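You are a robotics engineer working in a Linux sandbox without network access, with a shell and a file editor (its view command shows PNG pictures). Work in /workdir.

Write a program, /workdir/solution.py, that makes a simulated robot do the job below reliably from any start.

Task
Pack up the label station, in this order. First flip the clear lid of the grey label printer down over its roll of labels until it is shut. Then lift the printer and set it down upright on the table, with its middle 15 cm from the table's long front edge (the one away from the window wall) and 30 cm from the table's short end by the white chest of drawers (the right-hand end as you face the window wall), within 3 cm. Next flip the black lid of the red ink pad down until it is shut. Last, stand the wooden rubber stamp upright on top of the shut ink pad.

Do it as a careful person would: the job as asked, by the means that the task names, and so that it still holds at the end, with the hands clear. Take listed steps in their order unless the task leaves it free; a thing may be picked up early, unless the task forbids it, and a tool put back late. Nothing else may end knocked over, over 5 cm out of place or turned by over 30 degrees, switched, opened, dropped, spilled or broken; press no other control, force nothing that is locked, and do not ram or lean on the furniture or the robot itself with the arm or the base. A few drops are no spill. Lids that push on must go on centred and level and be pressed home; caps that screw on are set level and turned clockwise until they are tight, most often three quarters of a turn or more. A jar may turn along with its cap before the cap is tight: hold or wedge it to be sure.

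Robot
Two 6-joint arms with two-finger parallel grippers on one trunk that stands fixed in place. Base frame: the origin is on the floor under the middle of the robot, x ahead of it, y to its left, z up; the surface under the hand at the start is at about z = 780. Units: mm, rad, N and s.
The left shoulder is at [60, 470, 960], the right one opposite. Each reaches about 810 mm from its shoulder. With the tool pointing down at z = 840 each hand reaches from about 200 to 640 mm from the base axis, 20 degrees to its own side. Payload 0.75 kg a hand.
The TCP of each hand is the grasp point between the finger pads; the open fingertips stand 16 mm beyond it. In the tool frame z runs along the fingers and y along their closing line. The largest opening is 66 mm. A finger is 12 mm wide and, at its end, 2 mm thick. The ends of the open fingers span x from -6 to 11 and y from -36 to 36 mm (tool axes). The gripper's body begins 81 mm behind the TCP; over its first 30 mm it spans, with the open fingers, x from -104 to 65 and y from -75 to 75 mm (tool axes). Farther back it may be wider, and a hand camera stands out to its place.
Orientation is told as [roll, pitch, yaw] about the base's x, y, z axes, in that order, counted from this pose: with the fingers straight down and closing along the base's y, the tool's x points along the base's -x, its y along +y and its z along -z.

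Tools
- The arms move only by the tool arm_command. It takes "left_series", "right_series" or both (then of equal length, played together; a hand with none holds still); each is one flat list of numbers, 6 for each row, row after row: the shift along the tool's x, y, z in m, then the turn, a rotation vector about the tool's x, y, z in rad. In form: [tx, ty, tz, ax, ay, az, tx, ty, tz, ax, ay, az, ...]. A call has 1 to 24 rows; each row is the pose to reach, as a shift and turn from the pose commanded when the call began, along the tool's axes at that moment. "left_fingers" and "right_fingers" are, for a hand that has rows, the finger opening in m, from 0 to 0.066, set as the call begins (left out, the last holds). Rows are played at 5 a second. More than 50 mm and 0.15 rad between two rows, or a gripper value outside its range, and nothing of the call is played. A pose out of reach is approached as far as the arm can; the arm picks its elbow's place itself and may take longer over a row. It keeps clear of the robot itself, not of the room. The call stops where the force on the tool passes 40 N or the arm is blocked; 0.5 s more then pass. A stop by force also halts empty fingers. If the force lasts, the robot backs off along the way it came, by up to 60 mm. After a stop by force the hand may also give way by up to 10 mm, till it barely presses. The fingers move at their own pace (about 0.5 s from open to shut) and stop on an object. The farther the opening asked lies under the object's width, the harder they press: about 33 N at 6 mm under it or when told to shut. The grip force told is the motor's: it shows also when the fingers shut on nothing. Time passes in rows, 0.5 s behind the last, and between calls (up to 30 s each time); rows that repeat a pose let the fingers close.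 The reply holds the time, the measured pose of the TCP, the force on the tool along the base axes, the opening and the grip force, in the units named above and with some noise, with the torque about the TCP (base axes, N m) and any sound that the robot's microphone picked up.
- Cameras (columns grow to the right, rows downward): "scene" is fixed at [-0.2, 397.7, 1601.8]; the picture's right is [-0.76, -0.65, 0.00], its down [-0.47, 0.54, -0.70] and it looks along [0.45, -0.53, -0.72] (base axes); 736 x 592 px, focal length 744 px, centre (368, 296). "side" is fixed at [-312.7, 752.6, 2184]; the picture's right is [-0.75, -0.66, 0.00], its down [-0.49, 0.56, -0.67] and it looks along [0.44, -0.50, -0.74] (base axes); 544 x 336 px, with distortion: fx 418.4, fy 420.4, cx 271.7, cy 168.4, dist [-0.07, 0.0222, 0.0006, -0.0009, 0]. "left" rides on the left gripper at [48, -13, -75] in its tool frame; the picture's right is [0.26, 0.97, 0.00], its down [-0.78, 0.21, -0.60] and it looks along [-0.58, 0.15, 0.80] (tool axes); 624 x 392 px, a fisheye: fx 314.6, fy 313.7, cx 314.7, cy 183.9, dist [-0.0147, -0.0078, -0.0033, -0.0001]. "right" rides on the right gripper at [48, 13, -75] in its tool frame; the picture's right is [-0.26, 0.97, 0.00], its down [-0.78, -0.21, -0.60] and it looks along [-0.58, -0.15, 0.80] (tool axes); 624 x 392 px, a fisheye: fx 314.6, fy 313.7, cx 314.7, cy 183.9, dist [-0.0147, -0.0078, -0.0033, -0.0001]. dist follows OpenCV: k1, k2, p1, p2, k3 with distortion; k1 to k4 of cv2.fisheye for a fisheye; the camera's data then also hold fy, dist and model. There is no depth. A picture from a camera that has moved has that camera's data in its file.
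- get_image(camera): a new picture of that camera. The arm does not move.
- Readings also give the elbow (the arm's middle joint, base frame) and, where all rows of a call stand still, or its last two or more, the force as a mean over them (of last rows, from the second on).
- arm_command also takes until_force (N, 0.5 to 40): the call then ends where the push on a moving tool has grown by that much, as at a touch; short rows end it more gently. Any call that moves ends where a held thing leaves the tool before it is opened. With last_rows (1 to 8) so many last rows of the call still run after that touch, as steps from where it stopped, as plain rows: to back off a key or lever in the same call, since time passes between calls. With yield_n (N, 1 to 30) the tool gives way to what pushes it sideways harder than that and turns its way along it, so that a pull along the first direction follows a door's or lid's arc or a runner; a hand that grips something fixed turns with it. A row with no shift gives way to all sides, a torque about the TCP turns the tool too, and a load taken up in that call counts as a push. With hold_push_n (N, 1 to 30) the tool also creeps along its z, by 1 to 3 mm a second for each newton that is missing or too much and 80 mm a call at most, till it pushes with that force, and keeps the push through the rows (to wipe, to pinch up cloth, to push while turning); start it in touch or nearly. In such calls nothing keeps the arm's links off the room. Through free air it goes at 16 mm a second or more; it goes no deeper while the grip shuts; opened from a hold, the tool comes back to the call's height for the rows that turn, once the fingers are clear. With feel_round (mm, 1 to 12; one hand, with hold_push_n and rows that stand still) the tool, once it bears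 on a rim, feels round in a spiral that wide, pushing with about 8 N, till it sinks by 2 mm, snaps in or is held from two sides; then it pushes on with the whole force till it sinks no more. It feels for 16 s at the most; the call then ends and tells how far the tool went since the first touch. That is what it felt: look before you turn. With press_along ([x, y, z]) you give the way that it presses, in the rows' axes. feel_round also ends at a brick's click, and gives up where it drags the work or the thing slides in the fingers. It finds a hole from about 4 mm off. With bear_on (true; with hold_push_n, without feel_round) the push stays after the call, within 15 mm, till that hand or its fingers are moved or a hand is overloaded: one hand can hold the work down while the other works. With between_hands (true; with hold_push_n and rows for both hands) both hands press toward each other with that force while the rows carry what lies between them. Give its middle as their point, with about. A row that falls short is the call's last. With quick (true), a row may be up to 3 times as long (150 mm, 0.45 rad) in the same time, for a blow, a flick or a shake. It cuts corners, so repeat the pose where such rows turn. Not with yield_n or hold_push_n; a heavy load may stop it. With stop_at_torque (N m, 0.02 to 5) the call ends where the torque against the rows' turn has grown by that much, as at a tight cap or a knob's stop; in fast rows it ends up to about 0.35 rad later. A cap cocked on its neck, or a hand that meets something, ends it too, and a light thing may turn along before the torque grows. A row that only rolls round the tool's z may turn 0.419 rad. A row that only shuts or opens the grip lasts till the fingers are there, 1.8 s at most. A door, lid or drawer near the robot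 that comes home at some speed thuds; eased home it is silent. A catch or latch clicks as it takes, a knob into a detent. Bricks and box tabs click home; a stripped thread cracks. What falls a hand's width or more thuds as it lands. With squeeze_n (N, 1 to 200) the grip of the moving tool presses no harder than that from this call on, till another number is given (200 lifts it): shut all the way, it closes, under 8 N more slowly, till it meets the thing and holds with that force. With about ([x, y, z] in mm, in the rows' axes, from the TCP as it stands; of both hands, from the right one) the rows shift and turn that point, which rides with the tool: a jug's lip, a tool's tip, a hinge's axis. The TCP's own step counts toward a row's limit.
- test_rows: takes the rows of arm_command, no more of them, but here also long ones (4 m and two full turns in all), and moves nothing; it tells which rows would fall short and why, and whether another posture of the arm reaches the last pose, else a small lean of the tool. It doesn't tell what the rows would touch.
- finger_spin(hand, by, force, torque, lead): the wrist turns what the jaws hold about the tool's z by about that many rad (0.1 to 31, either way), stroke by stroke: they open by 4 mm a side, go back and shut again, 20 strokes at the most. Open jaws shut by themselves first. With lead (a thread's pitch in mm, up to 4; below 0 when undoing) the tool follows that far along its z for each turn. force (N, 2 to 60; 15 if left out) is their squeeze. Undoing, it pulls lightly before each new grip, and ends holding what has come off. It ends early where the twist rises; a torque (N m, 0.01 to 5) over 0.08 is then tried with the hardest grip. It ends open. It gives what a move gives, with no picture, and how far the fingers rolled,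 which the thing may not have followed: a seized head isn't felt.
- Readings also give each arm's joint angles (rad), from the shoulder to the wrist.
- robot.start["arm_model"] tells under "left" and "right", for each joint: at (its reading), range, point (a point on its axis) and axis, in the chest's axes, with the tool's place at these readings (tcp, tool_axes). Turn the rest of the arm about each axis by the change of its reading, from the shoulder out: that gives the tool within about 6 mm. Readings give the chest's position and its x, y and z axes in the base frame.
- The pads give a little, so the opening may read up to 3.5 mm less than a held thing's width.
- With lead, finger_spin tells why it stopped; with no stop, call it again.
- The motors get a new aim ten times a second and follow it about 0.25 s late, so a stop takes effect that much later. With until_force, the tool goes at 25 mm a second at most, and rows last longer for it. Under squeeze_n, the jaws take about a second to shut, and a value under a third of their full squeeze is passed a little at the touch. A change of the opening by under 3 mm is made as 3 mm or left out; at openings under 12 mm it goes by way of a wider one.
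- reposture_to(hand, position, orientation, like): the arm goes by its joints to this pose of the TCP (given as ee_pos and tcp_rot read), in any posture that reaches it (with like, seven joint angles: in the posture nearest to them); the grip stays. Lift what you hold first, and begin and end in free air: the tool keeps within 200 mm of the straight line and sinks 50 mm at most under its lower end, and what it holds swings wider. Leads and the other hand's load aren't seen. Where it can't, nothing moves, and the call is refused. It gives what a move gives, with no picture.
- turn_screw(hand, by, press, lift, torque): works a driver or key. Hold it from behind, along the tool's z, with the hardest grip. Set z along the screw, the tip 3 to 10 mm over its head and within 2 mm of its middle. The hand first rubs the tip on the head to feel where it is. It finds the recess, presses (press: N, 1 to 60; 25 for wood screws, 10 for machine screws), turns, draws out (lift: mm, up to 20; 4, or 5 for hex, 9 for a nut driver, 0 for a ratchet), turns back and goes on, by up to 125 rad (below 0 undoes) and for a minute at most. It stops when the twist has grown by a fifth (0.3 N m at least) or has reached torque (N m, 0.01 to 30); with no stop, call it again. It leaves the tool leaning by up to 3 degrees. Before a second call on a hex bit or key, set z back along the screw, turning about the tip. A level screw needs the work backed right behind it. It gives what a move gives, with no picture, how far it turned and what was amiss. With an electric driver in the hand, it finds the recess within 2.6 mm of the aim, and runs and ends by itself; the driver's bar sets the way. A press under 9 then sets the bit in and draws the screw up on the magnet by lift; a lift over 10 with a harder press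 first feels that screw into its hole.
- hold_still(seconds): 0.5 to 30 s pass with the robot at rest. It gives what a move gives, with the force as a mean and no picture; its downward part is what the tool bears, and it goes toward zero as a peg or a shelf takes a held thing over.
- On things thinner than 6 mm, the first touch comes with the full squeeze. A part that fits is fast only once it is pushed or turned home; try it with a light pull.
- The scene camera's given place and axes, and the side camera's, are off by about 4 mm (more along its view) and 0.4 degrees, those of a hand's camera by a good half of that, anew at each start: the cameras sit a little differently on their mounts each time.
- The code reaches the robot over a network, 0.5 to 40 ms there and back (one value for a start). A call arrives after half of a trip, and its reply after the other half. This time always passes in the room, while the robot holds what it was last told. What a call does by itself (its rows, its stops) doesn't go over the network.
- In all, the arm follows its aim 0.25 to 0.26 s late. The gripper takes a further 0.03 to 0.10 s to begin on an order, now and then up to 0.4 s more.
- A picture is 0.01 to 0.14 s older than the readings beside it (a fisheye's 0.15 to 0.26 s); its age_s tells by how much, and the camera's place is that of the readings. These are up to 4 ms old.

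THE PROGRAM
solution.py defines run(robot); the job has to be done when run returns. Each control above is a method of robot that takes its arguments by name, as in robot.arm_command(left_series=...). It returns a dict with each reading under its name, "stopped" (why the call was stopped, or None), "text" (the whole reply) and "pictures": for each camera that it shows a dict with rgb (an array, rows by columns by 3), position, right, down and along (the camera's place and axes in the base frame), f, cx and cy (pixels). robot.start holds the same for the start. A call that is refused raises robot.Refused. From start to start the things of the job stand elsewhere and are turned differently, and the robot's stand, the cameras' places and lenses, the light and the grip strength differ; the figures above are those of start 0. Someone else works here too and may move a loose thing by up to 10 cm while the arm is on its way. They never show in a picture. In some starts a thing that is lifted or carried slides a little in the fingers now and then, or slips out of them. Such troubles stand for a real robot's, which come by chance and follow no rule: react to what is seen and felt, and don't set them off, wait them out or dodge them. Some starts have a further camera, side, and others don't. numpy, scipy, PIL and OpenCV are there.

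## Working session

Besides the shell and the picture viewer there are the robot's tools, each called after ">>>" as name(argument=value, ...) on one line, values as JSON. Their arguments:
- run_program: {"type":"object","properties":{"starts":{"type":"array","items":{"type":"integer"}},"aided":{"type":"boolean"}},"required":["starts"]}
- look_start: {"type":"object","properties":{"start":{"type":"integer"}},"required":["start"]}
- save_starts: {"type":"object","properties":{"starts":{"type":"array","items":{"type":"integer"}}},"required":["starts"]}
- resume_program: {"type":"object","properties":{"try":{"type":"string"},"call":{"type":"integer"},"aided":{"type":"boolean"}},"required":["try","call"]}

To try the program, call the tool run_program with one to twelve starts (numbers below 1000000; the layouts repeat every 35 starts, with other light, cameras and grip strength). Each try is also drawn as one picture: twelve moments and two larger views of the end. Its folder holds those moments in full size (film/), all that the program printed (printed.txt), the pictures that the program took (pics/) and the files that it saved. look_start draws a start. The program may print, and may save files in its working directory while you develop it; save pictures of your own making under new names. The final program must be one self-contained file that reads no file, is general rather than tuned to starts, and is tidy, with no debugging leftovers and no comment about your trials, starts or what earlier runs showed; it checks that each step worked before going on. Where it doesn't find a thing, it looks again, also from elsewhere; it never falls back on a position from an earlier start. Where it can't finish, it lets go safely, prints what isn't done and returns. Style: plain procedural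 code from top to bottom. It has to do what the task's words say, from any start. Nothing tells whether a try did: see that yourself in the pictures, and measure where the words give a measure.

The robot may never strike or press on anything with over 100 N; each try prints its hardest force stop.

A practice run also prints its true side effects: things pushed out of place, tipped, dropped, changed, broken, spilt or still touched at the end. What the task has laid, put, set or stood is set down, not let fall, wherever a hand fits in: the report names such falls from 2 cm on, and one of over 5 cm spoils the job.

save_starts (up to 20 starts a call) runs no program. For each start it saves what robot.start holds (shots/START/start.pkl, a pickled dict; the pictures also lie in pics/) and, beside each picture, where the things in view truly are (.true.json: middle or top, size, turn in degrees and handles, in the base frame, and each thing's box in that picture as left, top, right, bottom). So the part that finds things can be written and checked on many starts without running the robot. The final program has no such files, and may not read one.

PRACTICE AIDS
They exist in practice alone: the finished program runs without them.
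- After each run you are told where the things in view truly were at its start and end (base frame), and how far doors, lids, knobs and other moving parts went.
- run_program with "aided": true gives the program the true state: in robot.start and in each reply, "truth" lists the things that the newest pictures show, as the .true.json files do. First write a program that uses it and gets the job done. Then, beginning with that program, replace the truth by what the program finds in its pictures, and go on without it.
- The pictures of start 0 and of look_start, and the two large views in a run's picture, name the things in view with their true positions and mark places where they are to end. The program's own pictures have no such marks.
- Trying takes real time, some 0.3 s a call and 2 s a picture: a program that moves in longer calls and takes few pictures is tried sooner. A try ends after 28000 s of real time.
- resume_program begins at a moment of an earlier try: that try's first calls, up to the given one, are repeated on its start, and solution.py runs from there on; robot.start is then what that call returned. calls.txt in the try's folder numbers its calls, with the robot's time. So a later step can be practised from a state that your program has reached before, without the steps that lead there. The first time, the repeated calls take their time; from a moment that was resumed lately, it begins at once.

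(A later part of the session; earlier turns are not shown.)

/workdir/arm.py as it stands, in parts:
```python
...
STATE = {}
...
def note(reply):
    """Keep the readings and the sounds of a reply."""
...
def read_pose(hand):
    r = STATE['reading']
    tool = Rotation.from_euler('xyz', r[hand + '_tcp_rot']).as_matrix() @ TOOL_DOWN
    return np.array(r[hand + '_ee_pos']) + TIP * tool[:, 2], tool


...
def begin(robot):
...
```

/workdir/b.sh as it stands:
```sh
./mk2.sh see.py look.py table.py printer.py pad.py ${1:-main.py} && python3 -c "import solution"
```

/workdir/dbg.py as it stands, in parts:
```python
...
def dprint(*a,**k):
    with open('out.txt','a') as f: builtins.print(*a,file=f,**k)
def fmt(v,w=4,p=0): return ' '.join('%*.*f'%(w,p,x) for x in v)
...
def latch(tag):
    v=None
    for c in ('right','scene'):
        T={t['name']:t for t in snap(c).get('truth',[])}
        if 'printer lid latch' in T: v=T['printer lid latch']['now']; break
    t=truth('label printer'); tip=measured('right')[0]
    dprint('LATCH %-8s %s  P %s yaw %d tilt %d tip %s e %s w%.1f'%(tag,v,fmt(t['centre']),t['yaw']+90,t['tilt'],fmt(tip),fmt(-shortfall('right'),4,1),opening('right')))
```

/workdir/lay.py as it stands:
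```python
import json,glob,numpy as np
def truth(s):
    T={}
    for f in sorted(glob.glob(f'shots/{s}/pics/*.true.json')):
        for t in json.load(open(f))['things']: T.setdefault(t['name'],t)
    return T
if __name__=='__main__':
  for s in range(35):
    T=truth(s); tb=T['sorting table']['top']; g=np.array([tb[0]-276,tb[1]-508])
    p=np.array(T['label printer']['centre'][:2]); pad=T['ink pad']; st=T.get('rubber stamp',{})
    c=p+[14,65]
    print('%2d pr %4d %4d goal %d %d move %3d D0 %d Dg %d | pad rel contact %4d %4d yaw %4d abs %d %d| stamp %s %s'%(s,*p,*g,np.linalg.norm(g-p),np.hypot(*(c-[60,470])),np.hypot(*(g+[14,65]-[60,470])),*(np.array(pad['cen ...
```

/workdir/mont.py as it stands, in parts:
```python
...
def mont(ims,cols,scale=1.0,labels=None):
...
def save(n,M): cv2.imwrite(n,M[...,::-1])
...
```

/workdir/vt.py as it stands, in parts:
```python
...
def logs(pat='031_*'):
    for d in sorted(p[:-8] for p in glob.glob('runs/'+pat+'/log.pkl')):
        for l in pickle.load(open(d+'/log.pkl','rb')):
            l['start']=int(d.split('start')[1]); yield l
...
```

>>> run_program(starts=[5000,5001,5002,5003,5004,5005,5006,5007,5008,5009,5010,5011])

```text
start 5000: the program ran to its end; ended at 110 s after 65 calls; force stops 0; side effects: none; picture: runs/069_start5000/film.png
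truly, at the start (base frame, mm): printer lid middle [533.0, -219.0, 890.0], turned to 105.0 degrees (shut 0.0, open 105.0); label printer middle [385.0, -219.0, 820.0], turned -90.0 degrees; sorting table top [656.0, 257.0, 780.0], turned -90.0 degrees; ink pad lid middle [333.0, 202.0, 822.0], turned to 100.3 degrees (shut 0.0, open 178.0); rubber stamp middle [303.0, 350.0, 819.0], turned -145.0 degrees; ink pad middle [375.0, 179.0, 787.0], turned 62.0 degrees; printer power switch middle [336.0, -179.0, 859.0], turned to -12.0 degrees (shut -12.0, open 12.0); mailing bag middle [615.0, 241.0, 793.0], turned -164.0 degrees
truly, at the end (base frame, mm): printer lid middle [426.0, -252.0, 868.0], turned to -0.0 degrees (shut 0.0, open 105.0); label printer middle [371.0, -252.0, 820.0], turned -90.0 degrees; sorting table top [656.0, 257.0, 780.0], turned -90.0 degrees; ink pad lid middle [374.0, 179.0, 794.0], turned to -0.0 degrees (shut 0.0, open 178.0); rubber stamp middle [373.0, 178.0, 835.0], turned -162.0 degrees; ink pad middle [375.0, 179.0, 787.0], turned 62.0 degrees; printer lid latch middle [359.0, -297.0, 864.0], slid to -0.0 (shut 0.0, open 6.0); print key middle [323.0, -292.0, 858.0], slid to -0.0 (shut 0.0, open 3.0); printer power switch middle [323.0, -212.0, 859.0], turned to -12.0 degrees (shut -12.0, open 12.0); label roll middle [432.0, -252.0, 828.0], turned 180.0 degrees; mailing bag middle [647.0, 475.0, 795.0], turned -70.0 degrees; delivery card middle [580.0, -260.0, 780.0], turned -90.0 degrees
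truly, parts that move: printer lid turns from 0 (shut) to 105 (open) degrees: 105 at the start, -0 to 105 on the way, -0 at the end; ink pad lid turns from 0 (shut) to 178 (open) degrees: 100.3 at the start, -0 to 100.3 on the way, -0 at the end; printer power switch turns from -12 (shut) to 12 (open) degrees: -12 at the start, -12 to -12 on the way, -12 at the end; print key slides from 0 (shut) to 3 (open) mm: -0 at the start, -0 to -0 on the way, -0 at the end; printer lid latch slides from 0 (shut) to 6 (open) mm: -0 at the start, -0 to 2.9 on the way, -0 at the end; parcel scale tare button slides from 0 (shut) to 2 (open) mm: -0 at the start, -0 to -0 on the way, -0 at the end; scanner trigger slides from 0 (shut) to 4 (open) mm: -0 at the start, -0 to -0 on the way, -0 at the end
The label station is packed up.

start 5001: the program ran to its end; ended at 134 s after 89 calls; force stops 0; side effects: printer lid is still touched; printer latch is still touched; picture: runs/069_start5001/film.png
truly, at the start (base frame, mm): printer lid middle [459.0, -46.0, 890.0], turned to 105.0 degrees (shut 0.0, open 105.0); label printer middle [311.0, -46.0, 820.0], turned -90.0 degrees; sorting table top [656.0, 307.0, 780.0], turned -90.0 degrees; ink pad lid middle [350.0, 58.0, 822.0], turned to 100.3 degrees (shut 0.0, open 178.0); rubber stamp middle [332.0, 274.0, 819.0], turned 99.0 degrees; ink pad middle [358.0, 106.0, 787.0], turned 171.0 degrees; printer lid latch middle [298.0, -91.0, 864.0], slid to -0.0 (shut 0.0, open 6.0); print key middle [263.0, -86.0, 858.0], slid to -0.0 (shut 0.0, open 3.0); printer power switch middle [262.0, -6.0, 859.0], turned to -12.0 degrees (shut -12.0, open 12.0); label roll middle [355.0, -46.0, 828.0], turned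 0.0 degrees; parcel scale tare button middle [605.0, -51.0, 809.0], slid to -0.0 (shut 0.0, open 2.0); mailing bag middle [615.0, 291.0, 793.0], turned -164.0 degrees
truly, at the end (base frame, mm): printer lid middle [369.0, -457.0, 1032.0], turned to 0.3 degrees (shut 0.0, open 105.0); label printer middle [305.0, -466.0, 998.0], turned -84.0 degrees; sorting table top [656.0, 307.0, 780.0], turned -90.0 degrees; ink pad lid middle [350.0, 58.0, 822.0], turned to 100.3 degrees (shut 0.0, open 178.0); rubber stamp middle [332.0, 274.0, 819.0], turned 99.0 degrees; ink pad middle [358.0, 106.0, 787.0], turned 171.0 degrees; printer lid latch middle [306.0, -507.0, 1048.0], slid to 1.0 (shut 0.0, open 6.0); printer power switch middle [263.0, -426.0, 1044.0], turned to -12.0 degrees (shut -12.0, open 12.0); print key middle [271.0, -506.0, 1049.0], slid to -0.0 (shut 0.0, open 3.0); label roll middle [366.0, -457.0, 992.0], turned -167.0 degrees; mailing bag middle [647.0, 525.0, 795.0], turned -70.0 degrees; mailing bag middle [615.0, 291.0, 793.0], turned -164.0 degrees
truly, parts that move: printer lid turns from 0 (shut) to 105 (open) degrees: 105 at the start, -0 to 105 on the way, 0.3 at the end; ink pad lid turns from 0 (shut) to 178 (open) degrees: 100.3 at the start, 100.3 to 100.3 on the way, 100.3 at the end; printer lid latch slides from 0 (shut) to 6 (open) mm: -0 at the start, -0 to 1 on the way, 1 at the end; print key slides from 0 (shut) to 3 (open) mm: -0 at the start, -0 to -0 on the way, -0 at the end; printer power switch turns from -12 (shut) to 12 (open) degrees: -12 at the start, -12 to -12 on the way, -12 at the end; parcel scale tare button slides from 0 (shut) to 2 (open) mm: -0 at the start, -0 to -0 on the way, -0 at the end
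Stopped because the label printer is not found. Not done: put the printer in its place; shut the ink pad's lid; stand the stamp on the ink pad.

start 5002: the program ran to its end; ended at 156 s after 96 calls; force stops 0; side effects: none; picture: runs/069_start5002/film.png
truly, at the start (base frame, mm): printer lid middle [531.0, -87.0, 890.0], turned to 105.0 degrees (shut 0.0, open 105.0); label printer middle [383.0, -87.0, 820.0], turned -90.0 degrees; sorting table top [706.0, 208.0, 780.0], turned -90.0 degrees; ink pad lid middle [432.0, 166.0, 822.0], turned to 100.3 degrees (shut 0.0, open 178.0); rubber stamp middle [386.0, 233.0, 819.0], turned 163.0 degrees; ink pad middle [442.0, 118.0, 787.0], turned 12.0 degrees; printer power switch middle [334.0, -47.0, 859.0], turned to -12.0 degrees (shut -12.0, open 12.0); print key middle [335.0, -127.0, 858.0], slid to -0.0 (shut 0.0, open 3.0); printer lid latch middle [370.0, -132.0, 864.0], slid to -0.0 (shut 0.0, open 6.0); label roll middle [427.0, -87.0, 828.0], turned 0.0 degrees; mailing bag middle [665.0, 191.0, 793.0], turned -164.0 degrees
truly, at the end (base frame, mm): printer lid middle [481.0, -310.0, 868.0], turned to 0.2 degrees (shut 0.0, open 105.0); label printer middle [426.0, -312.0, 820.0], turned -88.0 degrees; sorting table top [706.0, 208.0, 780.0], turned -90.0 degrees; ink pad lid middle [442.0, 119.0, 794.0], turned to -0.0 degrees (shut 0.0, open 178.0); rubber stamp middle [445.0, 120.0, 835.0], turned 157.0 degrees; ink pad middle [442.0, 118.0, 787.0], turned 12.0 degrees; print key middle [379.0, -353.0, 858.0], slid to -0.0 (shut 0.0, open 3.0); printer lid latch middle [415.0, -357.0, 864.0], slid to -0.0 (shut 0.0, open 6.0); printer power switch middle [376.0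, -274.0, 859.0], turned to -12.0 degrees (shut -12.0, open 12.0); label roll middle [481.0, -307.0, 828.0], turned -178.0 degrees; delivery card middle [630.0, -310.0, 780.0], turned -90.0 degrees
truly, parts that move: printer lid turns from 0 (shut) to 105 (open) degrees: 105 at the start, -0 to 105 on the way, 0.2 at the end; ink pad lid turns from 0 (shut) to 178 (open) degrees: 100.3 at the start, -0 to 100.3 on the way, -0 at the end; printer power switch turns from -12 (shut) to 12 (open) degrees: -12 at the start, -12 to -12 on the way, -12 at the end; print key slides from 0 (shut) to 3 (open) mm: -0 at the start, -0 to -0 on the way, -0 at the end; printer lid latch slides from 0 (shut) to 6 (open) mm: -0 at the start, -0 to 0.9 on the way, -0 at the end; parcel scale tare button slides from 0 (shut) to 2 (open) mm: -0 at the start, -0 to -0 on the way, -0 at the end
The label station is packed up.

start 5003: the program ran to its end; ended at 113 s after 65 calls; force stops 0; side effects: none; picture: runs/069_start5003/film.png
truly, at the start (base frame, mm): printer lid middle [550.0, -131.0, 890.0], turned to 105.0 degrees (shut 0.0, open 105.0); label printer middle [402.0, -131.0, 820.0], turned -90.0 degrees; sorting table top [706.0, 307.0, 780.0], turned -90.0 degrees; ink pad lid middle [313.0, 127.0, 822.0], turned to 100.3 degrees (shut 0.0, open 178.0); rubber stamp middle [352.0, 293.0, 819.0], turned -98.0 degrees; ink pad middle [361.0, 132.0, 787.0], turned 97.0 degrees; printer power switch middle [353.0, -91.0, 859.0], turned to -12.0 degrees (shut -12.0, open 12.0); print key middle [354.0, -171.0, 858.0], slid to -0.0 (shut 0.0, open 3.0); printer lid latch middle [389.0, -176.0, 864.0], slid to -0.0 (shut 0.0, open 6.0);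 label roll middle [446.0, -131.0, 828.0], turned 0.0 degrees
truly, at the end (base frame, mm): printer lid middle [476.0, -189.0, 868.0], turned to 0.2 degrees (shut 0.0, open 105.0); label printer middle [421.0, -190.0, 820.0], turned -89.0 degrees; sorting table top [706.0, 307.0, 780.0], turned -90.0 degrees; ink pad lid middle [360.0, 132.0, 794.0], turned to -0.0 degrees (shut 0.0, open 178.0); rubber stamp middle [360.0, 132.0, 835.0], turned -116.0 degrees; ink pad middle [361.0, 132.0, 787.0], turned 97.0 degrees; print key middle [374.0, -230.0, 858.0], slid to -0.0 (shut 0.0, open 3.0); printer lid latch middle [409.0, -235.0, 864.0], slid to -0.0 (shut 0.0, open 6.0); printer power switch middle [372.0, -150.0, 859.0], turned to -12.0 degrees (shut -12.0, open 12.0); label roll middle [482.0, -188.0, 828.0], turned -179.0 degrees
truly, parts that move: printer lid turns from 0 (shut) to 105 (open) degrees: 105 at the start, -0 to 105 on the way, 0.2 at the end; ink pad lid turns from 0 (shut) to 178 (open) degrees: 100.3 at the start, -0 to 100.3 on the way, -0 at the end; printer power switch turns from -12 (shut) to 12 (open) degrees: -12 at the start, -12 to -12 on the way, -12 at the end; print key slides from 0 (shut) to 3 (open) mm: -0 at the start, -0 to -0 on the way, -0 at the end; printer lid latch slides from 0 (shut) to 6 (open) mm: -0 at the start, -0 to 2.8 on the way, -0 at the end; parcel scale tare button slides from 0 (shut) to 2 (open) mm: -0 at the start, -0 to -0 on the way, -0 at the end
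The label station is packed up.

start 5004: the program ran to its end; ended at 149 s after 91 calls; force stops 0; side effects: none; picture: runs/069_start5004/film.png
truly, at the start (base frame, mm): printer lid middle [575.0, -103.0, 890.0], turned to 105.0 degrees (shut 0.0, open 105.0); label printer middle [427.0, -103.0, 820.0], turned -90.0 degrees; sorting table top [656.0, 208.0, 780.0], turned -90.0 degrees; ink pad lid middle [388.0, 83.0, 822.0], turned to 100.3 degrees (shut 0.0, open 178.0); rubber stamp middle [317.0, 255.0, 819.0], turned -93.0 degrees; ink pad middle [363.0, 124.0, 787.0], turned -149.0 degrees; print key middle [379.0, -143.0, 858.0], slid to -0.0 (shut 0.0, open 3.0); printer lid latch middle [414.0, -148.0, 864.0], slid to -0.0 (shut 0.0, open 6.0); printer power switch middle [378.0, -63.0, 859.0], turned to -12.0 degrees (shut -12.0, open 12.0); label roll middle [471.0, -103.0, 828.0], turned 0.0 degrees; parcel scale tare button middle [605.0, -151.0, 809.0], slid to -0.0 (shut 0.0, open 2.0); delivery card middle [580.0, -310.0, 780.0], turned -90.0 degrees
truly, at the end (base frame, mm): printer lid middle [423.0, -301.0, 868.0], turned to 0.2 degrees (shut 0.0, open 105.0); label printer middle [368.0, -302.0, 820.0], turned -89.0 degrees; sorting table top [656.0, 208.0, 780.0], turned -90.0 degrees; ink pad lid middle [364.0, 123.0, 794.0], turned to -0.0 degrees (shut 0.0, open 178.0); rubber stamp middle [362.0, 127.0, 835.0], turned -102.0 degrees; ink pad middle [363.0, 124.0, 787.0], turned -149.0 degrees; printer lid latch middle [356.0, -347.0, 864.0], slid to -0.0 (shut 0.0, open 6.0); print key middle [321.0, -343.0, 858.0], slid to -0.0 (shut 0.0, open 3.0); printer power switch middle [318.0, -263.0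, 859.0], turned to -12.0 degrees (shut -12.0, open 12.0); label roll middle [423.0, -301.0, 828.0], turned -179.0 degrees; delivery card middle [580.0, -310.0, 780.0], turned -90.0 degrees; mailing bag middle [647.0, 425.0, 795.0], turned -70.0 degrees
truly, parts that move: printer lid turns from 0 (shut) to 105 (open) degrees: 105 at the start, -0 to 105 on the way, 0.2 at the end; ink pad lid turns from 0 (shut) to 178 (open) degrees: 100.3 at the start, -0 to 100.3 on the way, -0 at the end; print key slides from 0 (shut) to 3 (open) mm: -0 at the start, -0 to -0 on the way, -0 at the end; printer lid latch slides from 0 (shut) to 6 (open) mm: -0 at the start, -0 to 0.4 on the way, -0 at the end; printer power switch turns from -12 (shut) to 12 (open) degrees: -12 at the start, -12 to -12 on the way, -12 at the end; parcel scale tare button slides from 0 (shut) to 2 (open) mm: -0 at the start, -0 to -0 on the way, -0 at the end; booking dial turns from -45 (shut) to 45 (open) degrees: 45 at the start, 45 to 45 on the way, 45 at the end; clear key slides from 0 (shut) to 3 (open) mm: -0 at the start, -0 to -0 on the way, -0 at the end
The label station is packed up.

start 5005: the program ran to its end; ended at 119 s after 72 calls; force stops 0; side effects: none; picture: runs/069_start5005/film.png
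truly, at the start (base frame, mm): printer lid middle [517.0, -136.0, 890.0], turned to 105.0 degrees (shut 0.0, open 105.0); label printer middle [369.0, -136.0, 820.0], turned -90.0 degrees; sorting table top [706.0, 258.0, 780.0], turned -90.0 degrees; ink pad lid middle [421.0, 45.0, 822.0], turned to 100.3 degrees (shut 0.0, open 178.0); rubber stamp middle [492.0, 267.0, 819.0], turned 118.0 degrees; ink pad middle [389.0, 82.0, 787.0], turned -139.0 degrees; printer power switch middle [320.0, -96.0, 859.0], turned to -12.0 degrees (shut -12.0, open 12.0); print key middle [321.0, -176.0, 858.0], slid to -0.0 (shut 0.0, open 3.0); printer lid latch middle [356.0, -181.0, 864.0], slid to -0.0 (shut 0.0, open 6.0); label roll middle [413.0, -136.0, 828.0], turned 0.0 degrees
truly, at the end (base frame, mm): printer lid middle [479.0, -260.0, 868.0], turned to -0.0 degrees (shut 0.0, open 105.0); label printer middle [425.0, -259.0, 820.0], turned -90.0 degrees; sorting table top [706.0, 258.0, 780.0], turned -90.0 degrees; ink pad lid middle [390.0, 81.0, 794.0], turned to -0.0 degrees (shut 0.0, open 178.0); rubber stamp middle [393.0, 86.0, 835.0], turned 92.0 degrees; ink pad middle [389.0, 82.0, 787.0], turned -139.0 degrees; print key middle [376.0, -299.0, 858.0], slid to -0.0 (shut 0.0, open 3.0); printer lid latch middle [412.0, -304.0, 864.0], slid to -0.0 (shut 0.0, open 6.0); printer power switch middle [376.0, -219.0, 859.0], turned to -12.0 degrees (shut -12.0, open 12.0); label roll middle [486.0, -260.0, 828.0], turned 180.0 degrees
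truly, parts that move: printer lid turns from 0 (shut) to 105 (open) degrees: 105 at the start, -0 to 105 on the way, -0 at the end; ink pad lid turns from 0 (shut) to 178 (open) degrees: 100.3 at the start, -0 to 100.3 on the way, -0 at the end; printer power switch turns from -12 (shut) to 12 (open) degrees: -12 at the start, -12 to -12 on the way, -12 at the end; print key slides from 0 (shut) to 3 (open) mm: -0 at the start, -0 to -0 on the way, -0 at the end; printer lid latch slides from 0 (shut) to 6 (open) mm: -0 at the start, -0 to 3.9 on the way, -0 at the end; parcel scale tare button slides from 0 (shut) to 2 (open) mm: -0 at the start, -0 to -0 on the way, -0 at the end
The label station is packed up.

start 5006: the program ran to its end; ended at 149 s after 88 calls; force stops 0; side effects: none; picture: runs/069_start5006/film.png
truly, at the start (base frame, mm): printer lid middle [582.0, -67.0, 890.0], turned to 105.0 degrees (shut 0.0, open 105.0); label printer middle [434.0, -67.0, 820.0], turned -90.0 degrees; sorting table top [706.0, 257.0, 780.0], turned -90.0 degrees; ink pad lid middle [358.0, 158.0, 822.0], turned to 100.3 degrees (shut 0.0, open 178.0); rubber stamp middle [522.0, 164.0, 819.0], turned -88.0 degrees; ink pad middle [383.0, 117.0, 787.0], turned 31.0 degrees; printer power switch middle [385.0, -27.0, 859.0], turned to -12.0 degrees (shut -12.0, open 12.0); print key middle [386.0, -107.0, 858.0], slid to -0.0 (shut 0.0, open 3.0); printer lid latch middle [421.0, -112.0, 864.0], slid to -0.0 (shut 0.0, open 6.0); label roll middle [478.0, -67.0, 828.0], turned 0.0 degrees
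truly, at the end (base frame, mm): printer lid middle [467.0, -243.0, 868.0], turned to 0.2 degrees (shut 0.0, open 105.0); label printer middle [413.0, -243.0, 820.0], turned -89.0 degrees; sorting table top [706.0, 257.0, 780.0], turned -90.0 degrees; ink pad lid middle [382.0, 117.0, 794.0], turned to -0.0 degrees (shut 0.0, open 178.0); rubber stamp middle [384.0, 110.0, 835.0], turned -104.0 degrees; ink pad middle [383.0, 117.0, 787.0], turned 31.0 degrees; print key middle [365.0, -284.0, 858.0], slid to -0.0 (shut 0.0, open 3.0); printer lid latch middle [400.0, -288.0, 864.0], slid to -0.0 (shut 0.0, open 6.0); printer power switch middle [364.0, -204.0, 859.0], turned to -12.0 degrees (shut -12.0, open 12.0); label roll middle [456.0, -240.0, 828.0], turned 1.0 degrees
truly, parts that move: printer lid turns from 0 (shut) to 105 (open) degrees: 105 at the start, -0 to 105 on the way, 0.2 at the end; ink pad lid turns from 0 (shut) to 178 (open) degrees: 100.3 at the start, -0 to 100.3 on the way, -0 at the end; printer power switch turns from -12 (shut) to 12 (open) degrees: -12 at the start, -12 to -12 on the way, -12 at the end; print key slides from 0 (shut) to 3 (open) mm: -0 at the start, -0 to -0 on the way, -0 at the end; printer lid latch slides from 0 (shut) to 6 (open) mm: -0 at the start, -0 to 2.3 on the way, -0 at the end; parcel scale tare button slides from 0 (shut) to 2 (open) mm: -0 at the start, -0 to -0 on the way, -0 at the end; clear key slides from 0 (shut) to 3 (open) mm: -0 at the start, -0 to -0 on the way, -0 at the end
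The label station is packed up.

start 5007: the program ran to its end; ended at 143 s after 86 calls; force stops 0; side effects: none; picture: runs/069_start5007/film.png
truly, at the start (base frame, mm): printer lid middle [559.0, -88.0, 890.0], turned to 105.0 degrees (shut 0.0, open 105.0); label printer middle [411.0, -88.0, 820.0], turned -90.0 degrees; sorting table top [656.0, 307.0, 780.0], turned -90.0 degrees; ink pad lid middle [363.0, 214.0, 822.0], turned to 100.3 degrees (shut 0.0, open 178.0); rubber stamp middle [272.0, 399.0, 819.0], turned -124.0 degrees; ink pad middle [323.0, 187.0, 787.0], turned -56.0 degrees; mailing bag middle [615.0, 291.0, 793.0], turned -164.0 degrees; printer power switch middle [362.0, -48.0, 859.0], turned to -12.0 degrees (shut -12.0, open 12.0); label roll middle [455.0, -88.0, 828.0], turned 0.0 degrees; mailing bag middle [647.0, 525.0, 795.0], turned -70.0 degrees
truly, at the end (base frame, mm): printer lid middle [420.0, -195.0, 868.0], turned to -0.0 degrees (shut 0.0, open 105.0); label printer middle [365.0, -195.0, 820.0], turned -90.0 degrees; sorting table top [656.0, 307.0, 780.0], turned -90.0 degrees; ink pad lid middle [323.0, 187.0, 794.0], turned to -0.0 degrees (shut 0.0, open 178.0); rubber stamp middle [324.0, 181.0, 835.0], turned -152.0 degrees; ink pad middle [323.0, 187.0, 787.0], turned -56.0 degrees; printer lid latch middle [353.0, -240.0, 864.0], slid to -0.0 (shut 0.0, open 6.0); print key middle [317.0, -235.0, 858.0], slid to -0.0 (shut 0.0, open 3.0); printer power switch middle [317.0, -155.0, 859.0], turned to -12.0 degrees (shut -12.0, open 12.0); label roll middle [410.0, -192.0, 828.0], turned 0.0 degrees; mailing bag middle [647.0, 525.0, 795.0], turned -70.0 degrees; mailing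 bag middle [615.0, 291.0, 793.0], turned -164.0 degrees; delivery card middle [580.0, -210.0, 780.0], turned -90.0 degrees
truly, parts that move: printer lid turns from 0 (shut) to 105 (open) degrees: 105 at the start, -0 to 105 on the way, -0 at the end; ink pad lid turns from 0 (shut) to 178 (open) degrees: 100.3 at the start, -0 to 100.3 on the way, -0 at the end; printer power switch turns from -12 (shut) to 12 (open) degrees: -12 at the start, -12 to -12 on the way, -12 at the end; print key slides from 0 (shut) to 3 (open) mm: -0 at the start, -0 to -0 on the way, -0 at the end; printer lid latch slides from 0 (shut) to 6 (open) mm: -0 at the start, -0 to 3.8 on the way, -0 at the end; parcel scale tare button slides from 0 (shut) to 2 (open) mm: -0 at the start, -0 to -0 on the way, -0 at the end; clear key slides from 0 (shut) to 3 (open) mm: -0 at the start, -0 to -0 on the way, -0 at the end; booking dial turns from -45 (shut) to 45 (open) degrees: 45 at the start, 45 to 45 on the way, 45 at the end
The label station is packed up.

start 5008: the program ran to its end; ended at 171 s after 108 calls; force stops 0; side effects: none; picture: runs/069_start5008/film.png
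truly, at the start (base frame, mm): printer lid middle [550.0, -68.0, 890.0], turned to 105.0 degrees (shut 0.0, open 105.0); label printer middle [402.0, -68.0, 820.0], turned -90.0 degrees; sorting table top [706.0, 308.0, 780.0], turned -90.0 degrees; ink pad lid middle [382.0, 201.0, 822.0], turned to 100.3 degrees (shut 0.0, open 178.0); rubber stamp middle [427.0, 405.0, 819.0], turned 173.0 degrees; ink pad middle [353.0, 162.0, 787.0], turned -36.0 degrees; printer power switch middle [353.0, -28.0, 859.0], turned to -12.0 degrees (shut -12.0, open 12.0); print key middle [354.0, -108.0, 858.0], slid to -0.0 (shut 0.0, open 3.0); printer lid latch middle [389.0, -113.0, 864.0], slid to -0.0 (shut 0.0, open 6.0); label roll middle [446.0, -68.0, 828.0], turned 0.0 degrees
truly, at the end (base frame, mm): printer lid middle [481.0, -201.0, 868.0], turned to -0.0 degrees (shut 0.0, open 105.0); label printer middle [427.0, -203.0, 820.0], turned -88.0 degrees; sorting table top [706.0, 308.0, 780.0], turned -90.0 degrees; ink pad lid middle [354.0, 162.0, 794.0], turned to -0.0 degrees (shut 0.0, open 178.0); rubber stamp middle [353.0, 155.0, 835.0], turned 135.0 degrees; ink pad middle [353.0, 161.0, 787.0], turned -36.0 degrees; print key middle [380.0, -245.0, 858.0], slid to -0.0 (shut 0.0, open 3.0); printer lid latch middle [416.0, -248.0, 864.0], slid to -0.0 (shut 0.0, open 6.0); printer power switch middle [377.0, -165.0, 859.0], turned to -12.0 degrees (shut -12.0, open 12.0); label roll middle [487.0, -201.0, 828.0], turned -178.0 degrees
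truly, parts that move: printer lid turns from 0 (shut) to 105 (open) degrees: 105 at the start, -0 to 105 on the way, -0 at the end; ink pad lid turns from 0 (shut) to 178 (open) degrees: 100.3 at the start, -0 to 100.3 on the way, -0 at the end; printer power switch turns from -12 (shut) to 12 (open) degrees: -12 at the start, -12 to -12 on the way, -12 at the end; print key slides from 0 (shut) to 3 (open) mm: -0 at the start, -0 to -0 on the way, -0 at the end; printer lid latch slides from 0 (shut) to 6 (open) mm: -0 at the start, -0 to 2.7 on the way, -0 at the end; parcel scale tare button slides from 0 (shut) to 2 (open) mm: -0 at the start, -0 to -0 on the way, -0 at the end; clear key slides from 0 (shut) to 3 (open) mm: -0 at the start, -0 to -0 on the way, -0 at the end
The label station is packed up.

start 5009: the program ran to its end; ended at 115 s after 66 calls; force stops 0; side effects: none; picture: runs/069_start5009/film.png
truly, at the start (base frame, mm): printer lid middle [598.0, -220.0, 890.0], turned to 105.0 degrees (shut 0.0, open 105.0); label printer middle [450.0, -220.0, 820.0], turned -90.0 degrees; sorting table top [706.0, 208.0, 780.0], turned -90.0 degrees; ink pad lid middle [366.0, 38.0, 822.0], turned to 100.3 degrees (shut 0.0, open 178.0); rubber stamp middle [519.0, 235.0, 819.0], turned -107.0 degrees; ink pad middle [414.0, 41.0, 787.0], turned 93.0 degrees; printer power switch middle [401.0, -180.0, 859.0], turned to -12.0 degrees (shut -12.0, open 12.0); print key middle [402.0, -260.0, 858.0], slid to -0.0 (shut 0.0, open 3.0); printer lid latch middle [437.0, -265.0, 864.0], slid to -0.0 (shut 0.0, open 6.0); label roll middle [494.0, -220.0, 828.0], turned 0.0 degrees
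truly, at the end (base frame, mm): printer lid middle [471.0, -287.0, 868.0], turned to -0.0 degrees (shut 0.0, open 105.0); label printer middle [416.0, -287.0, 820.0], turned -90.0 degrees; sorting table top [706.0, 208.0, 780.0], turned -90.0 degrees; ink pad lid middle [413.0, 41.0, 794.0], turned to -0.0 degrees (shut 0.0, open 178.0); rubber stamp middle [416.0, 41.0, 835.0], turned -131.0 degrees; ink pad middle [414.0, 41.0, 787.0], turned 93.0 degrees; print key middle [368.0, -328.0, 858.0], slid to -0.0 (shut 0.0, open 3.0); printer lid latch middle [403.0, -332.0, 864.0], slid to -0.0 (shut 0.0, open 6.0); printer power switch middle [367.0, -248.0, 859.0], turned to -12.0 degrees (shut -12.0, open 12.0); label roll middle [465.0, -287.0, 828.0], turned 0.0 degrees; delivery card middle [630.0, -310.0, 780.0], turned -90.0 degrees
truly, parts that move: printer lid turns from 0 (shut) to 105 (open) degrees: 105 at the start, -0 to 105 on the way, -0 at the end; ink pad lid turns from 0 (shut) to 178 (open) degrees: 100.3 at the start, -0 to 100.3 on the way, -0 at the end; printer power switch turns from -12 (shut) to 12 (open) degrees: -12 at the start, -12 to -12 on the way, -12 at the end; print key slides from 0 (shut) to 3 (open) mm: -0 at the start, -0 to -0 on the way, -0 at the end; printer lid latch slides from 0 (shut) to 6 (open) mm: -0 at the start, -0 to 3.6 on the way, -0 at the end; parcel scale tare button slides from 0 (shut) to 2 (open) mm: -0 at the start, -0 to -0 on the way, -0 at the end; clear key slides from 0 (shut) to 3 (open) mm: -0 at the start, -0 to -0 on the way, -0 at the end; booking dial turns from -45 (shut) to 45 (open) degrees: 45 at the start, 45 to 45 on the way, 45 at the end
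The label station is packed up.

start 5010: the program ran to its end; ended at 147 s after 90 calls; force stops 0; side effects: none; picture: runs/069_start5010/film.png
truly, at the start (base frame, mm): printer lid middle [500.0, -8.0, 890.0], turned to 105.0 degrees (shut 0.0, open 105.0); label printer middle [352.0, -8.0, 820.0], turned -90.0 degrees; sorting table top [656.0, 307.0, 780.0], turned -90.0 degrees; ink pad lid middle [253.0, 227.0, 822.0], turned to 100.3 degrees (shut 0.0, open 178.0); rubber stamp middle [286.0, 300.0, 819.0], turned -102.0 degrees; ink pad middle [276.0, 185.0, 787.0], turned 28.0 degrees; printer lid latch middle [339.0, -53.0, 864.0], slid to -0.0 (shut 0.0, open 6.0); print key middle [304.0, -48.0, 858.0], slid to -0.0 (shut 0.0, open 3.0); printer power switch middle [303.0, 32.0, 859.0], turned to -12.0 degrees (shut -12.0, open 12.0); label roll middle [396.0, -8.0, 828.0], turned 0.0 degrees; mailing bag middle [615.0, 291.0, 793.0], turned -164.0 degrees; parcel scale tare button middle [605.0, -51.0, 809.0], slid to -0.0 (shut 0.0, open 2.0)
truly, at the end (base frame, mm): printer lid middle [429.0, -195.0, 868.0], turned to 0.3 degrees (shut 0.0, open 105.0); label printer middle [374.0, -196.0, 820.0], turned -89.0 degrees; sorting table top [656.0, 307.0, 780.0], turned -90.0 degrees; ink pad lid middle [276.0, 185.0, 794.0], turned to -0.0 degrees (shut 0.0, open 178.0); rubber stamp middle [280.0, 192.0, 835.0], turned -118.0 degrees; ink pad middle [276.0, 185.0, 787.0], turned 28.0 degrees; printer lid latch middle [362.0, -241.0, 864.0], slid to -0.0 (shut 0.0, open 6.0); print key middle [326.0, -237.0, 858.0], slid to -0.0 (shut 0.0, open 3.0); printer power switch middle [325.0, -157.0, 859.0], turned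 to -12.0 degrees (shut -12.0, open 12.0); label roll middle [418.0, -193.0, 828.0], turned 1.0 degrees; mailing bag middle [647.0, 525.0, 795.0], turned -70.0 degrees; mailing bag middle [615.0, 291.0, 793.0], turned -164.0 degrees; delivery card middle [580.0, -210.0, 780.0], turned -90.0 degrees
truly, parts that move: printer lid turns from 0 (shut) to 105 (open) degrees: 105 at the start, -0 to 105 on the way, 0.3 at the end; ink pad lid turns from 0 (shut) to 178 (open) degrees: 100.3 at the start, -0 to 100.3 on the way, -0 at the end; printer lid latch slides from 0 (shut) to 6 (open) mm: -0 at the start, -0 to 0.6 on the way, -0 at the end; print key slides from 0 (shut) to 3 (open) mm: -0 at the start, -0 to -0 on the way, -0 at the end; printer power switch turns from -12 (shut) to 12 (open) degrees: -12 at the start, -12 to -12 on the way, -12 at the end; parcel scale tare button slides from 0 (shut) to 2 (open) mm: -0 at the start, -0 to -0 on the way, -0 at the end
The label station is packed up.

start 5011: the program ran to its end; ended at 158 s after 89 calls; force stops 0; side effects: none; picture: runs/069_start5011/film.png
truly, at the start (base frame, mm): printer lid middle [592.0, -71.0, 890.0], turned to 105.0 degrees (shut 0.0, open 105.0); label printer middle [444.0, -71.0, 820.0], turned -90.0 degrees; sorting table top [756.0, 257.0, 780.0], turned -90.0 degrees; ink pad lid middle [472.0, 38.0, 822.0], turned to 100.3 degrees (shut 0.0, open 178.0); rubber stamp middle [524.0, 258.0, 819.0], turned -112.0 degrees; ink pad middle [497.0, 79.0, 787.0], turned 149.0 degrees; print key middle [396.0, -111.0, 858.0], slid to -0.0 (shut 0.0, open 3.0); printer lid latch middle [431.0, -116.0, 864.0], slid to -0.0 (shut 0.0, open 6.0);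 printer power switch middle [395.0, -31.0, 859.0], turned to -12.0 degrees (shut -12.0, open 12.0); label roll middle [488.0, -71.0, 828.0], turned 0.0 degrees
truly, at the end (base frame, mm): printer lid middle [528.0, -250.0, 868.0], turned to -0.0 degrees (shut 0.0, open 105.0); label printer middle [473.0, -251.0, 820.0], turned -89.0 degrees; sorting table top [756.0, 257.0, 780.0], turned -90.0 degrees; ink pad lid middle [522.0, 38.0, 784.0], turned to 178.0 degrees (shut 0.0, open 178.0); rubber stamp middle [524.0, 258.0, 819.0], turned -112.0 degrees; ink pad middle [570.0, 91.0, 787.0], turned 138.0 degrees; print key middle [426.0, -292.0, 858.0], slid to -0.0 (shut 0.0, open 3.0); printer lid latch middle [461.0, -296.0, 864.0], slid to -0.0 (shut 0.0, open 6.0); printer power switch middle [424.0, -212.0, 859.0], turned to -12.0 degrees (shut -12.0, open 12.0); label roll middle [534.0, -247.0, 828.0], turned -179.0 degrees
truly, parts that move: printer lid turns from 0 (shut) to 105 (open) degrees: 105 at the start, -0 to 105 on the way, -0 at the end; ink pad lid turns from 0 (shut) to 178 (open) degrees: 100.3 at the start, 100.3 to 178 on the way, 178 at the end; print key slides from 0 (shut) to 3 (open) mm: -0 at the start, -0 to -0 on the way, -0 at the end; printer lid latch slides from 0 (shut) to 6 (open) mm: -0 at the start, -0 to 0.1 on the way, -0 at the end; printer power switch turns from -12 (shut) to 12 (open) degrees: -12 at the start, -12 to -12 on the way, -12 at the end; parcel scale tare button slides from 0 (shut) to 2 (open) mm: -0 at the start, -0 to -0 on the way, -0 at the end; clear key slides from 0 (shut) to 3 (open) mm: -0 at the start, -0 to -0 on the way, -0 at the end
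Stopped because the ink pad's lid does not shut. Not done: shut the ink pad's lid; stand the stamp on the ink pad.
```

```bash
cd /workdir && grep -v mount runs/069_start5001/out.txt | cut -c1-165 | head -70
```

```text
  t  3 scene printer q0.75 at  312  -38  780 yaw    1 lean 0.0
  t  6 right printer q0.84 at  325  -38  782 yaw    4 lean 3.3 zero  0.0  0.0  0.0  0.0  0.0  0.0
    ->  310  -41 1
  t  9 right printer q0.77 at  312  -43  778 yaw    2 lean 2.4 zero -0.3 -0.1 -0.1  2.2  0.8  1.8
    ->  305  -38 1
  >> ['heard: click']
click3 t 19 tip   19  -33  105 d357 e -3   2   6 F -1   2  12 lag  3 -22  -3 w0.0 g25 
  goal  383 -195  780 -0.5
  goal  380 -195  780 0.5
  t 33 right printer q0.78 at  305  -36  780 yaw    1 lean 0.8 zero -0.2 -0.2 -0.1  3.2  0.7  1.9
    ->  303  -37 1
down   t 40 tip   -3   -3   87 d492 e -1  -4  -4 F  2   4   7 lag  2  -8 -10 w58.0 g0 
shut   t 45 tip   -2   -2   84 d490 e -1  -3  -1 F  3   9   9 lag  3 -15 -10 w49.4 g33 
hop r 497 way   74 -150    0 of   78 -158    0 roll 21
  >> ['stopped in row 6 (right hand): the held thing left the tool; the commanded pose is now the measured one']
leg    t 48 tip    1    2  113 d504 e -0  -0  -0 F -4  -9  -2 lag  1  -2   1 w0.0 g24 
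leg    t 48 tip    1    2  113 d504 e -0  -0  -0 F -4  -9  -2 lag  1  -2   1 w0.0 g24 
  t 52 right printer q0.76 at  302  -37  781 yaw    2 lean 1.1 zero -0.2 -0.2 -0.2  3.4  0.8  1.8
    ->  301  -39 2
down   t 58 tip   -2   -0   92 d490 e  0  -1   1 F  1   1   6 lag  0 -16  -4 w57.5 g0 
shut   t 63 tip   -2   -1   86 d488 e -0  -2   1 F -1  -2   7 lag -1 -15  -3 w49.6 g33 
hop r 494 way   77 -148    0 of   81 -156    0 roll 20
leg    t 73 tip   68 -110  127 d503 e -3   3   3 F  6  10 -10 lag  3  23   4 w49.6 g33 
leg    t 80 tip   65 -146   85 d411 e -6   3   2 F  3   9   5 lag  9  11  -8 w49.1 g32 
  t 85 right printer q0.75 at  373 -181  781 yaw    2 lean 1.0 zero -0.3 -0.2 -0.2  3.6  1.0  1.7
    ->  372 -183 2
down   t 91 tip   -4   -2   91 d410 e -2  -3  -0 F  3   2   6 lag -1 -16  -4 w58.0 g0 
shut   t 96 tip   -3    0   86 d409 e -1  -1   1 F  1   2   9 lag  4 -19  -5 w49.4 g33 
hop r 424 way   10  -12    0 of   10  -12    0 roll 0
leg    t101 tip    5  -12  124 d422 e -3  -1  -3 F 14  16 -12 lag  1  46   6 w49.1 g32 
leg    t106 tip    5  -13   86 d407 e -3  -2   3 F -3  -1  12 lag  0 -25  -5 w49.1 g32 
  t111 right printer q0.65 at  353 -209  809 yaw    6 lean 4.1 zero -0.3 -0.2 -0.2  3.5  1.2  1.6
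    ->  370 -212 6
  t113 right printer q0.66 at  340 -228  811 yaw   12 lean 3.7 zero -0.3  0.1  0.3  3.6 -0.6  1.9
    ->  358 -233 11
  t115 right printer q0.68 at  330 -250  811 yaw   16 lean 4.7 zero -0.3  0.5  0.8  3.7 -2.3  2.2
    ->  348 -253 16
  t117 right printer q0.67 at  321 -272  812 yaw   20 lean 4.7 zero -0.2  0.7  1.3  4.0 -3.8  2.5
    ->  340 -274 20
  sight scene label printer none -1.00
  t117 side  printer q0.25 at  359 -329  780 yaw   21 lean 0.0
  sight scene label printer none -1.00
  sight side label printer none -1.00
  t124 right printer q0.39 at  515 -293  829 yaw  -54 lean 5.8 zero -0.2  0.8  2.0  4.4 -5.3  2.8
  t127 right printer q0.38 at  517 -136  825 yaw  -42 lean 2.0 zero -0.2  0.8  2.0  4.4 -5.3  2.8
  t130 right printer q0.39 at  471 -462  825 yaw  -69 lean 5.9 zero -0.2  0.8  2.0  4.4 -5.3  2.8
END ['put the printer in its place', "shut the ink pad's lid", 'stand the stamp on the ink pad']
```

View /workdir/runs/069_start5001/film.png

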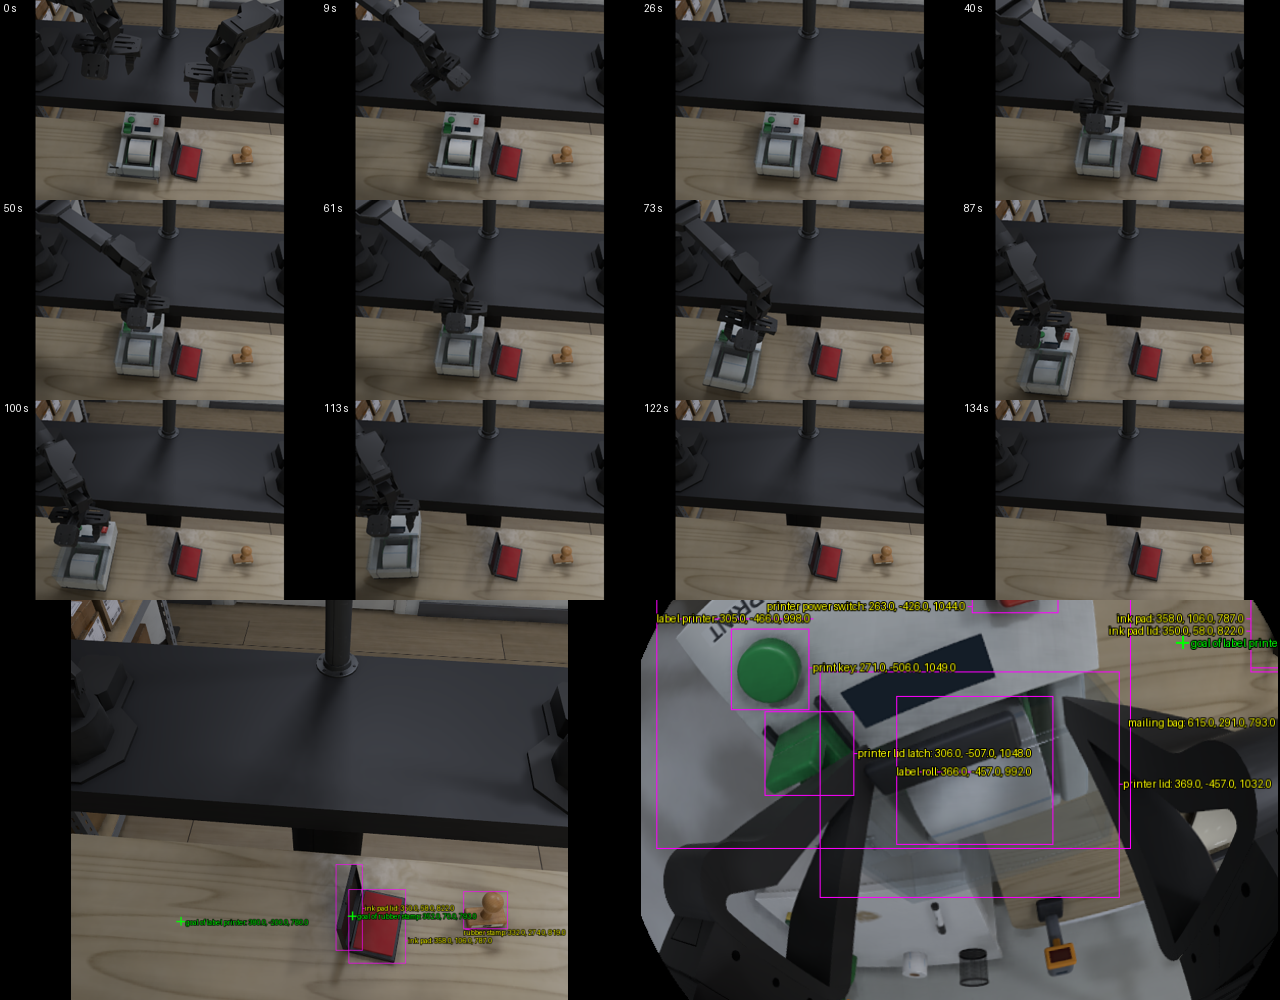

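```bash
cd /workdir && sed -n 38,66p runs/069_start5001/calls.txt | tr '\n' ';'; ls runs/069_start5001/pics | tr '\n' ' '; cat m_rel.py; cat > t21.py <<'E'
exec(open('vt.py').read())
L=[l for l in logs('069_start5001') if l['hand']=='right' and l['tag'].startswith('label')]
ims=[]
for l in (L[4],L[5],L[6],L[-1]):
    im=l['pic']['rgb'][0:240,90:470]; im=(255*(im/255.)**0.6).astype(np.uint8)
    ims.append(cv2.resize(im,None,fx=2,fy=2,interpolation=cv2.INTER_CUBIC))
save('v/a.png',mont(ims,2))
E
python3 t21.py
```

```text
38 58.4 s arm_command;39 59.9 s arm_command;40 61.5 s arm_command;41 63.2 s arm_command;42 64.4 s arm_command;43 68.0 s arm_command;44 73.2 s arm_command;45 74.9 s arm_command;46 76.7 s arm_command;47 80.3 s arm_command;48 82.0 s arm_command;49 83.6 s arm_command;50 85.1 s arm_command;51 85.2 s get_image;52 86.9 s arm_command;53 87.8 s arm_command;54 88.8 s arm_command;55 89.7 s arm_command;56 91.3 s arm_command;57 93.0 s arm_command;58 94.6 s arm_command;59 96.3 s arm_command;60 97.5 s arm_command;61 100.1 s arm_command;62 101.1 s arm_command;63 103.7 s arm_command;64 105.4 s arm_command;65 106.2 s arm_command;66 107.7 s arm_command;000_left.json 000_left.png 000_right.json 000_right.png 000_scene.json 000_scene.png 000_side.json 000_side.png 002_scene.json 002_scene.png 004_right.json 004_right.png 007_right.json 007_right.png 018_right.json 018_right.png 020_right.json 020_right.png 023_right.json 023_right.png 040_right.json 040_right.png 063_right.json 063_right.png 085_right.json 085_right.png 088_right.json 088_right.png 090_right.json 090_right.png 092_right.json 092_right.png 093_scene.json 093_scene.png 094_side.json 094_side.png 097_scene.json 097_scene.png 098_side.json 098_side.png 100_right.json 100_right.png 102_right.json 102_right.png 105_right.json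 105_right.png def run(robot):
    begin(robot)
    R=read_pose('right')[1]
    def go(tag,shift,w=None,n=5):
        rows=[]
        for k in range(1,n+1): rows+=list(R.T@np.array(shift,float)*k/n/1000)+[0,0,0]
        kw=dict(right_series=[float(v) for v in rows])
        if w: kw['right_fingers']=w/1000
        note(robot.arm_command(**kw)); snap('right'); latch(tag)
    for a in PLAN: go(*a)
```

View /workdir/v/a.png

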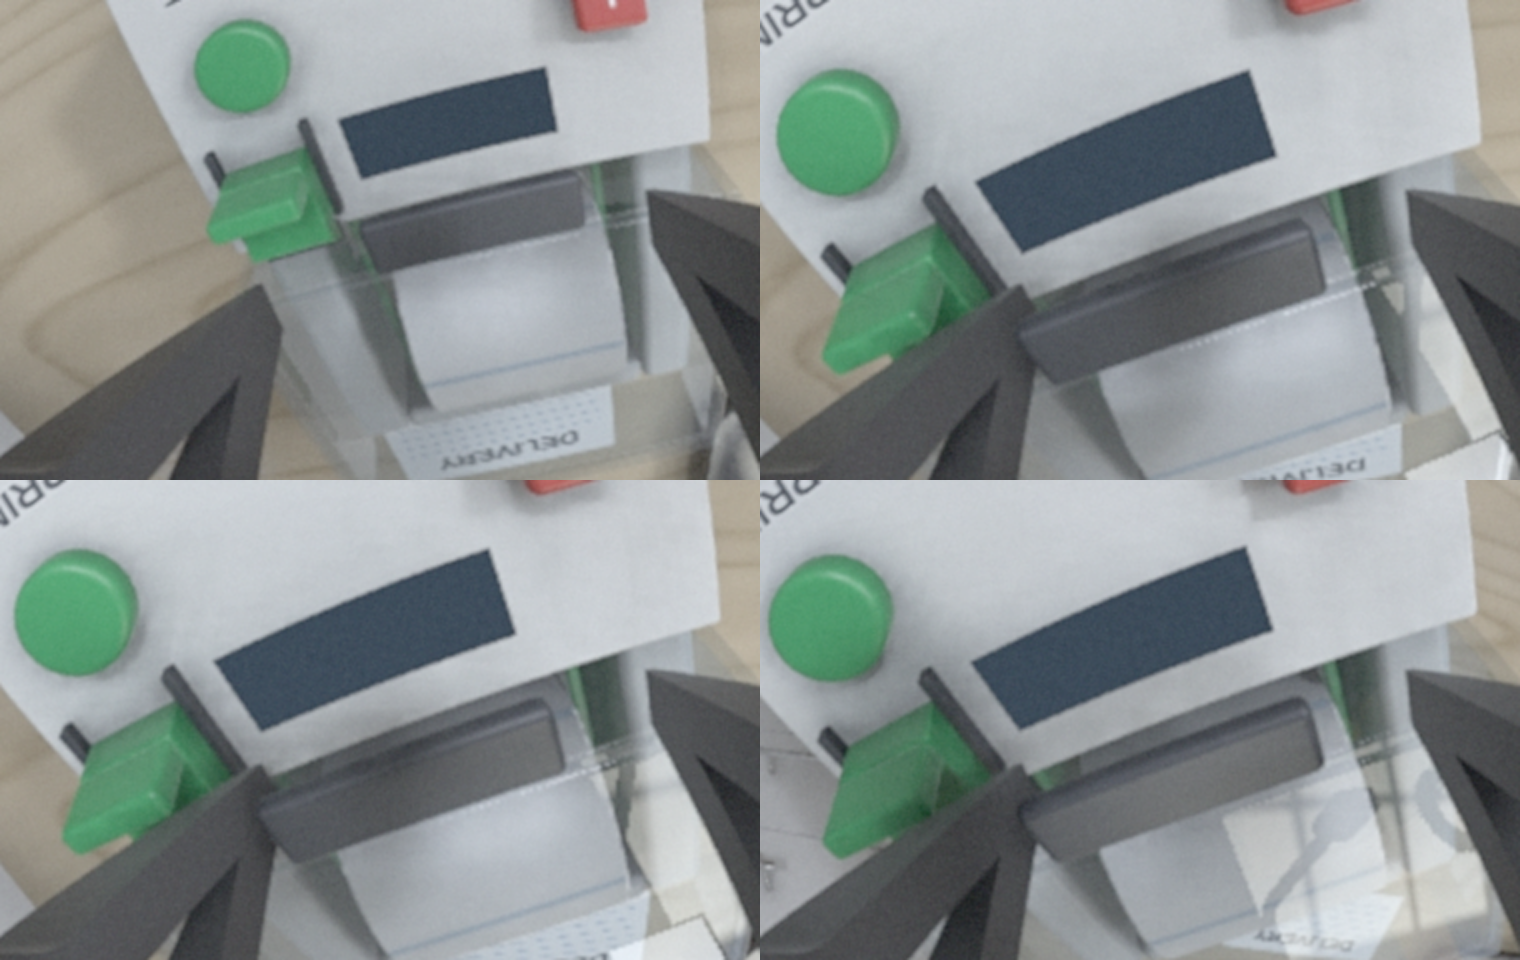

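```bash
cd /workdir && cat > m_rel.py <<'E'
PLAN=[('start',(0,0,0)),('open58',(0,0,0),58),('up5',(0,0,5)),('up10',(0,0,5)),('up15',(0,0,5)),('up25',(0,0,10)),('up35',(0,0,10)),('dn',(0,0,-30)),('x+10',(10,0,0)),('x+20',(10,0,0)),('x+30',(10,0,0)),('up',(0,0,30))]
def run(robot):
    robot.start['pictures']={'scene':0}
    begin(robot)
    R=read_pose('right')[1]
    def go(tag,shift,w=None,n=4):
        rows=[]
        for k in range(1,n+1): rows+=list(R.T@np.array(shift,float)*k/n/1000)+[0,0,0]
        kw=dict(right_series=[float(v) for v in rows])
        if w: kw['right_fingers']=w/1000
        note(robot.arm_command(**kw)); latch(tag); dprint('      F',fmt(STATE['reading']['right_ft_force']))
    for a in PLAN: go(*a)
E
./b.sh m_rel.py
```

```text
(no output)
```

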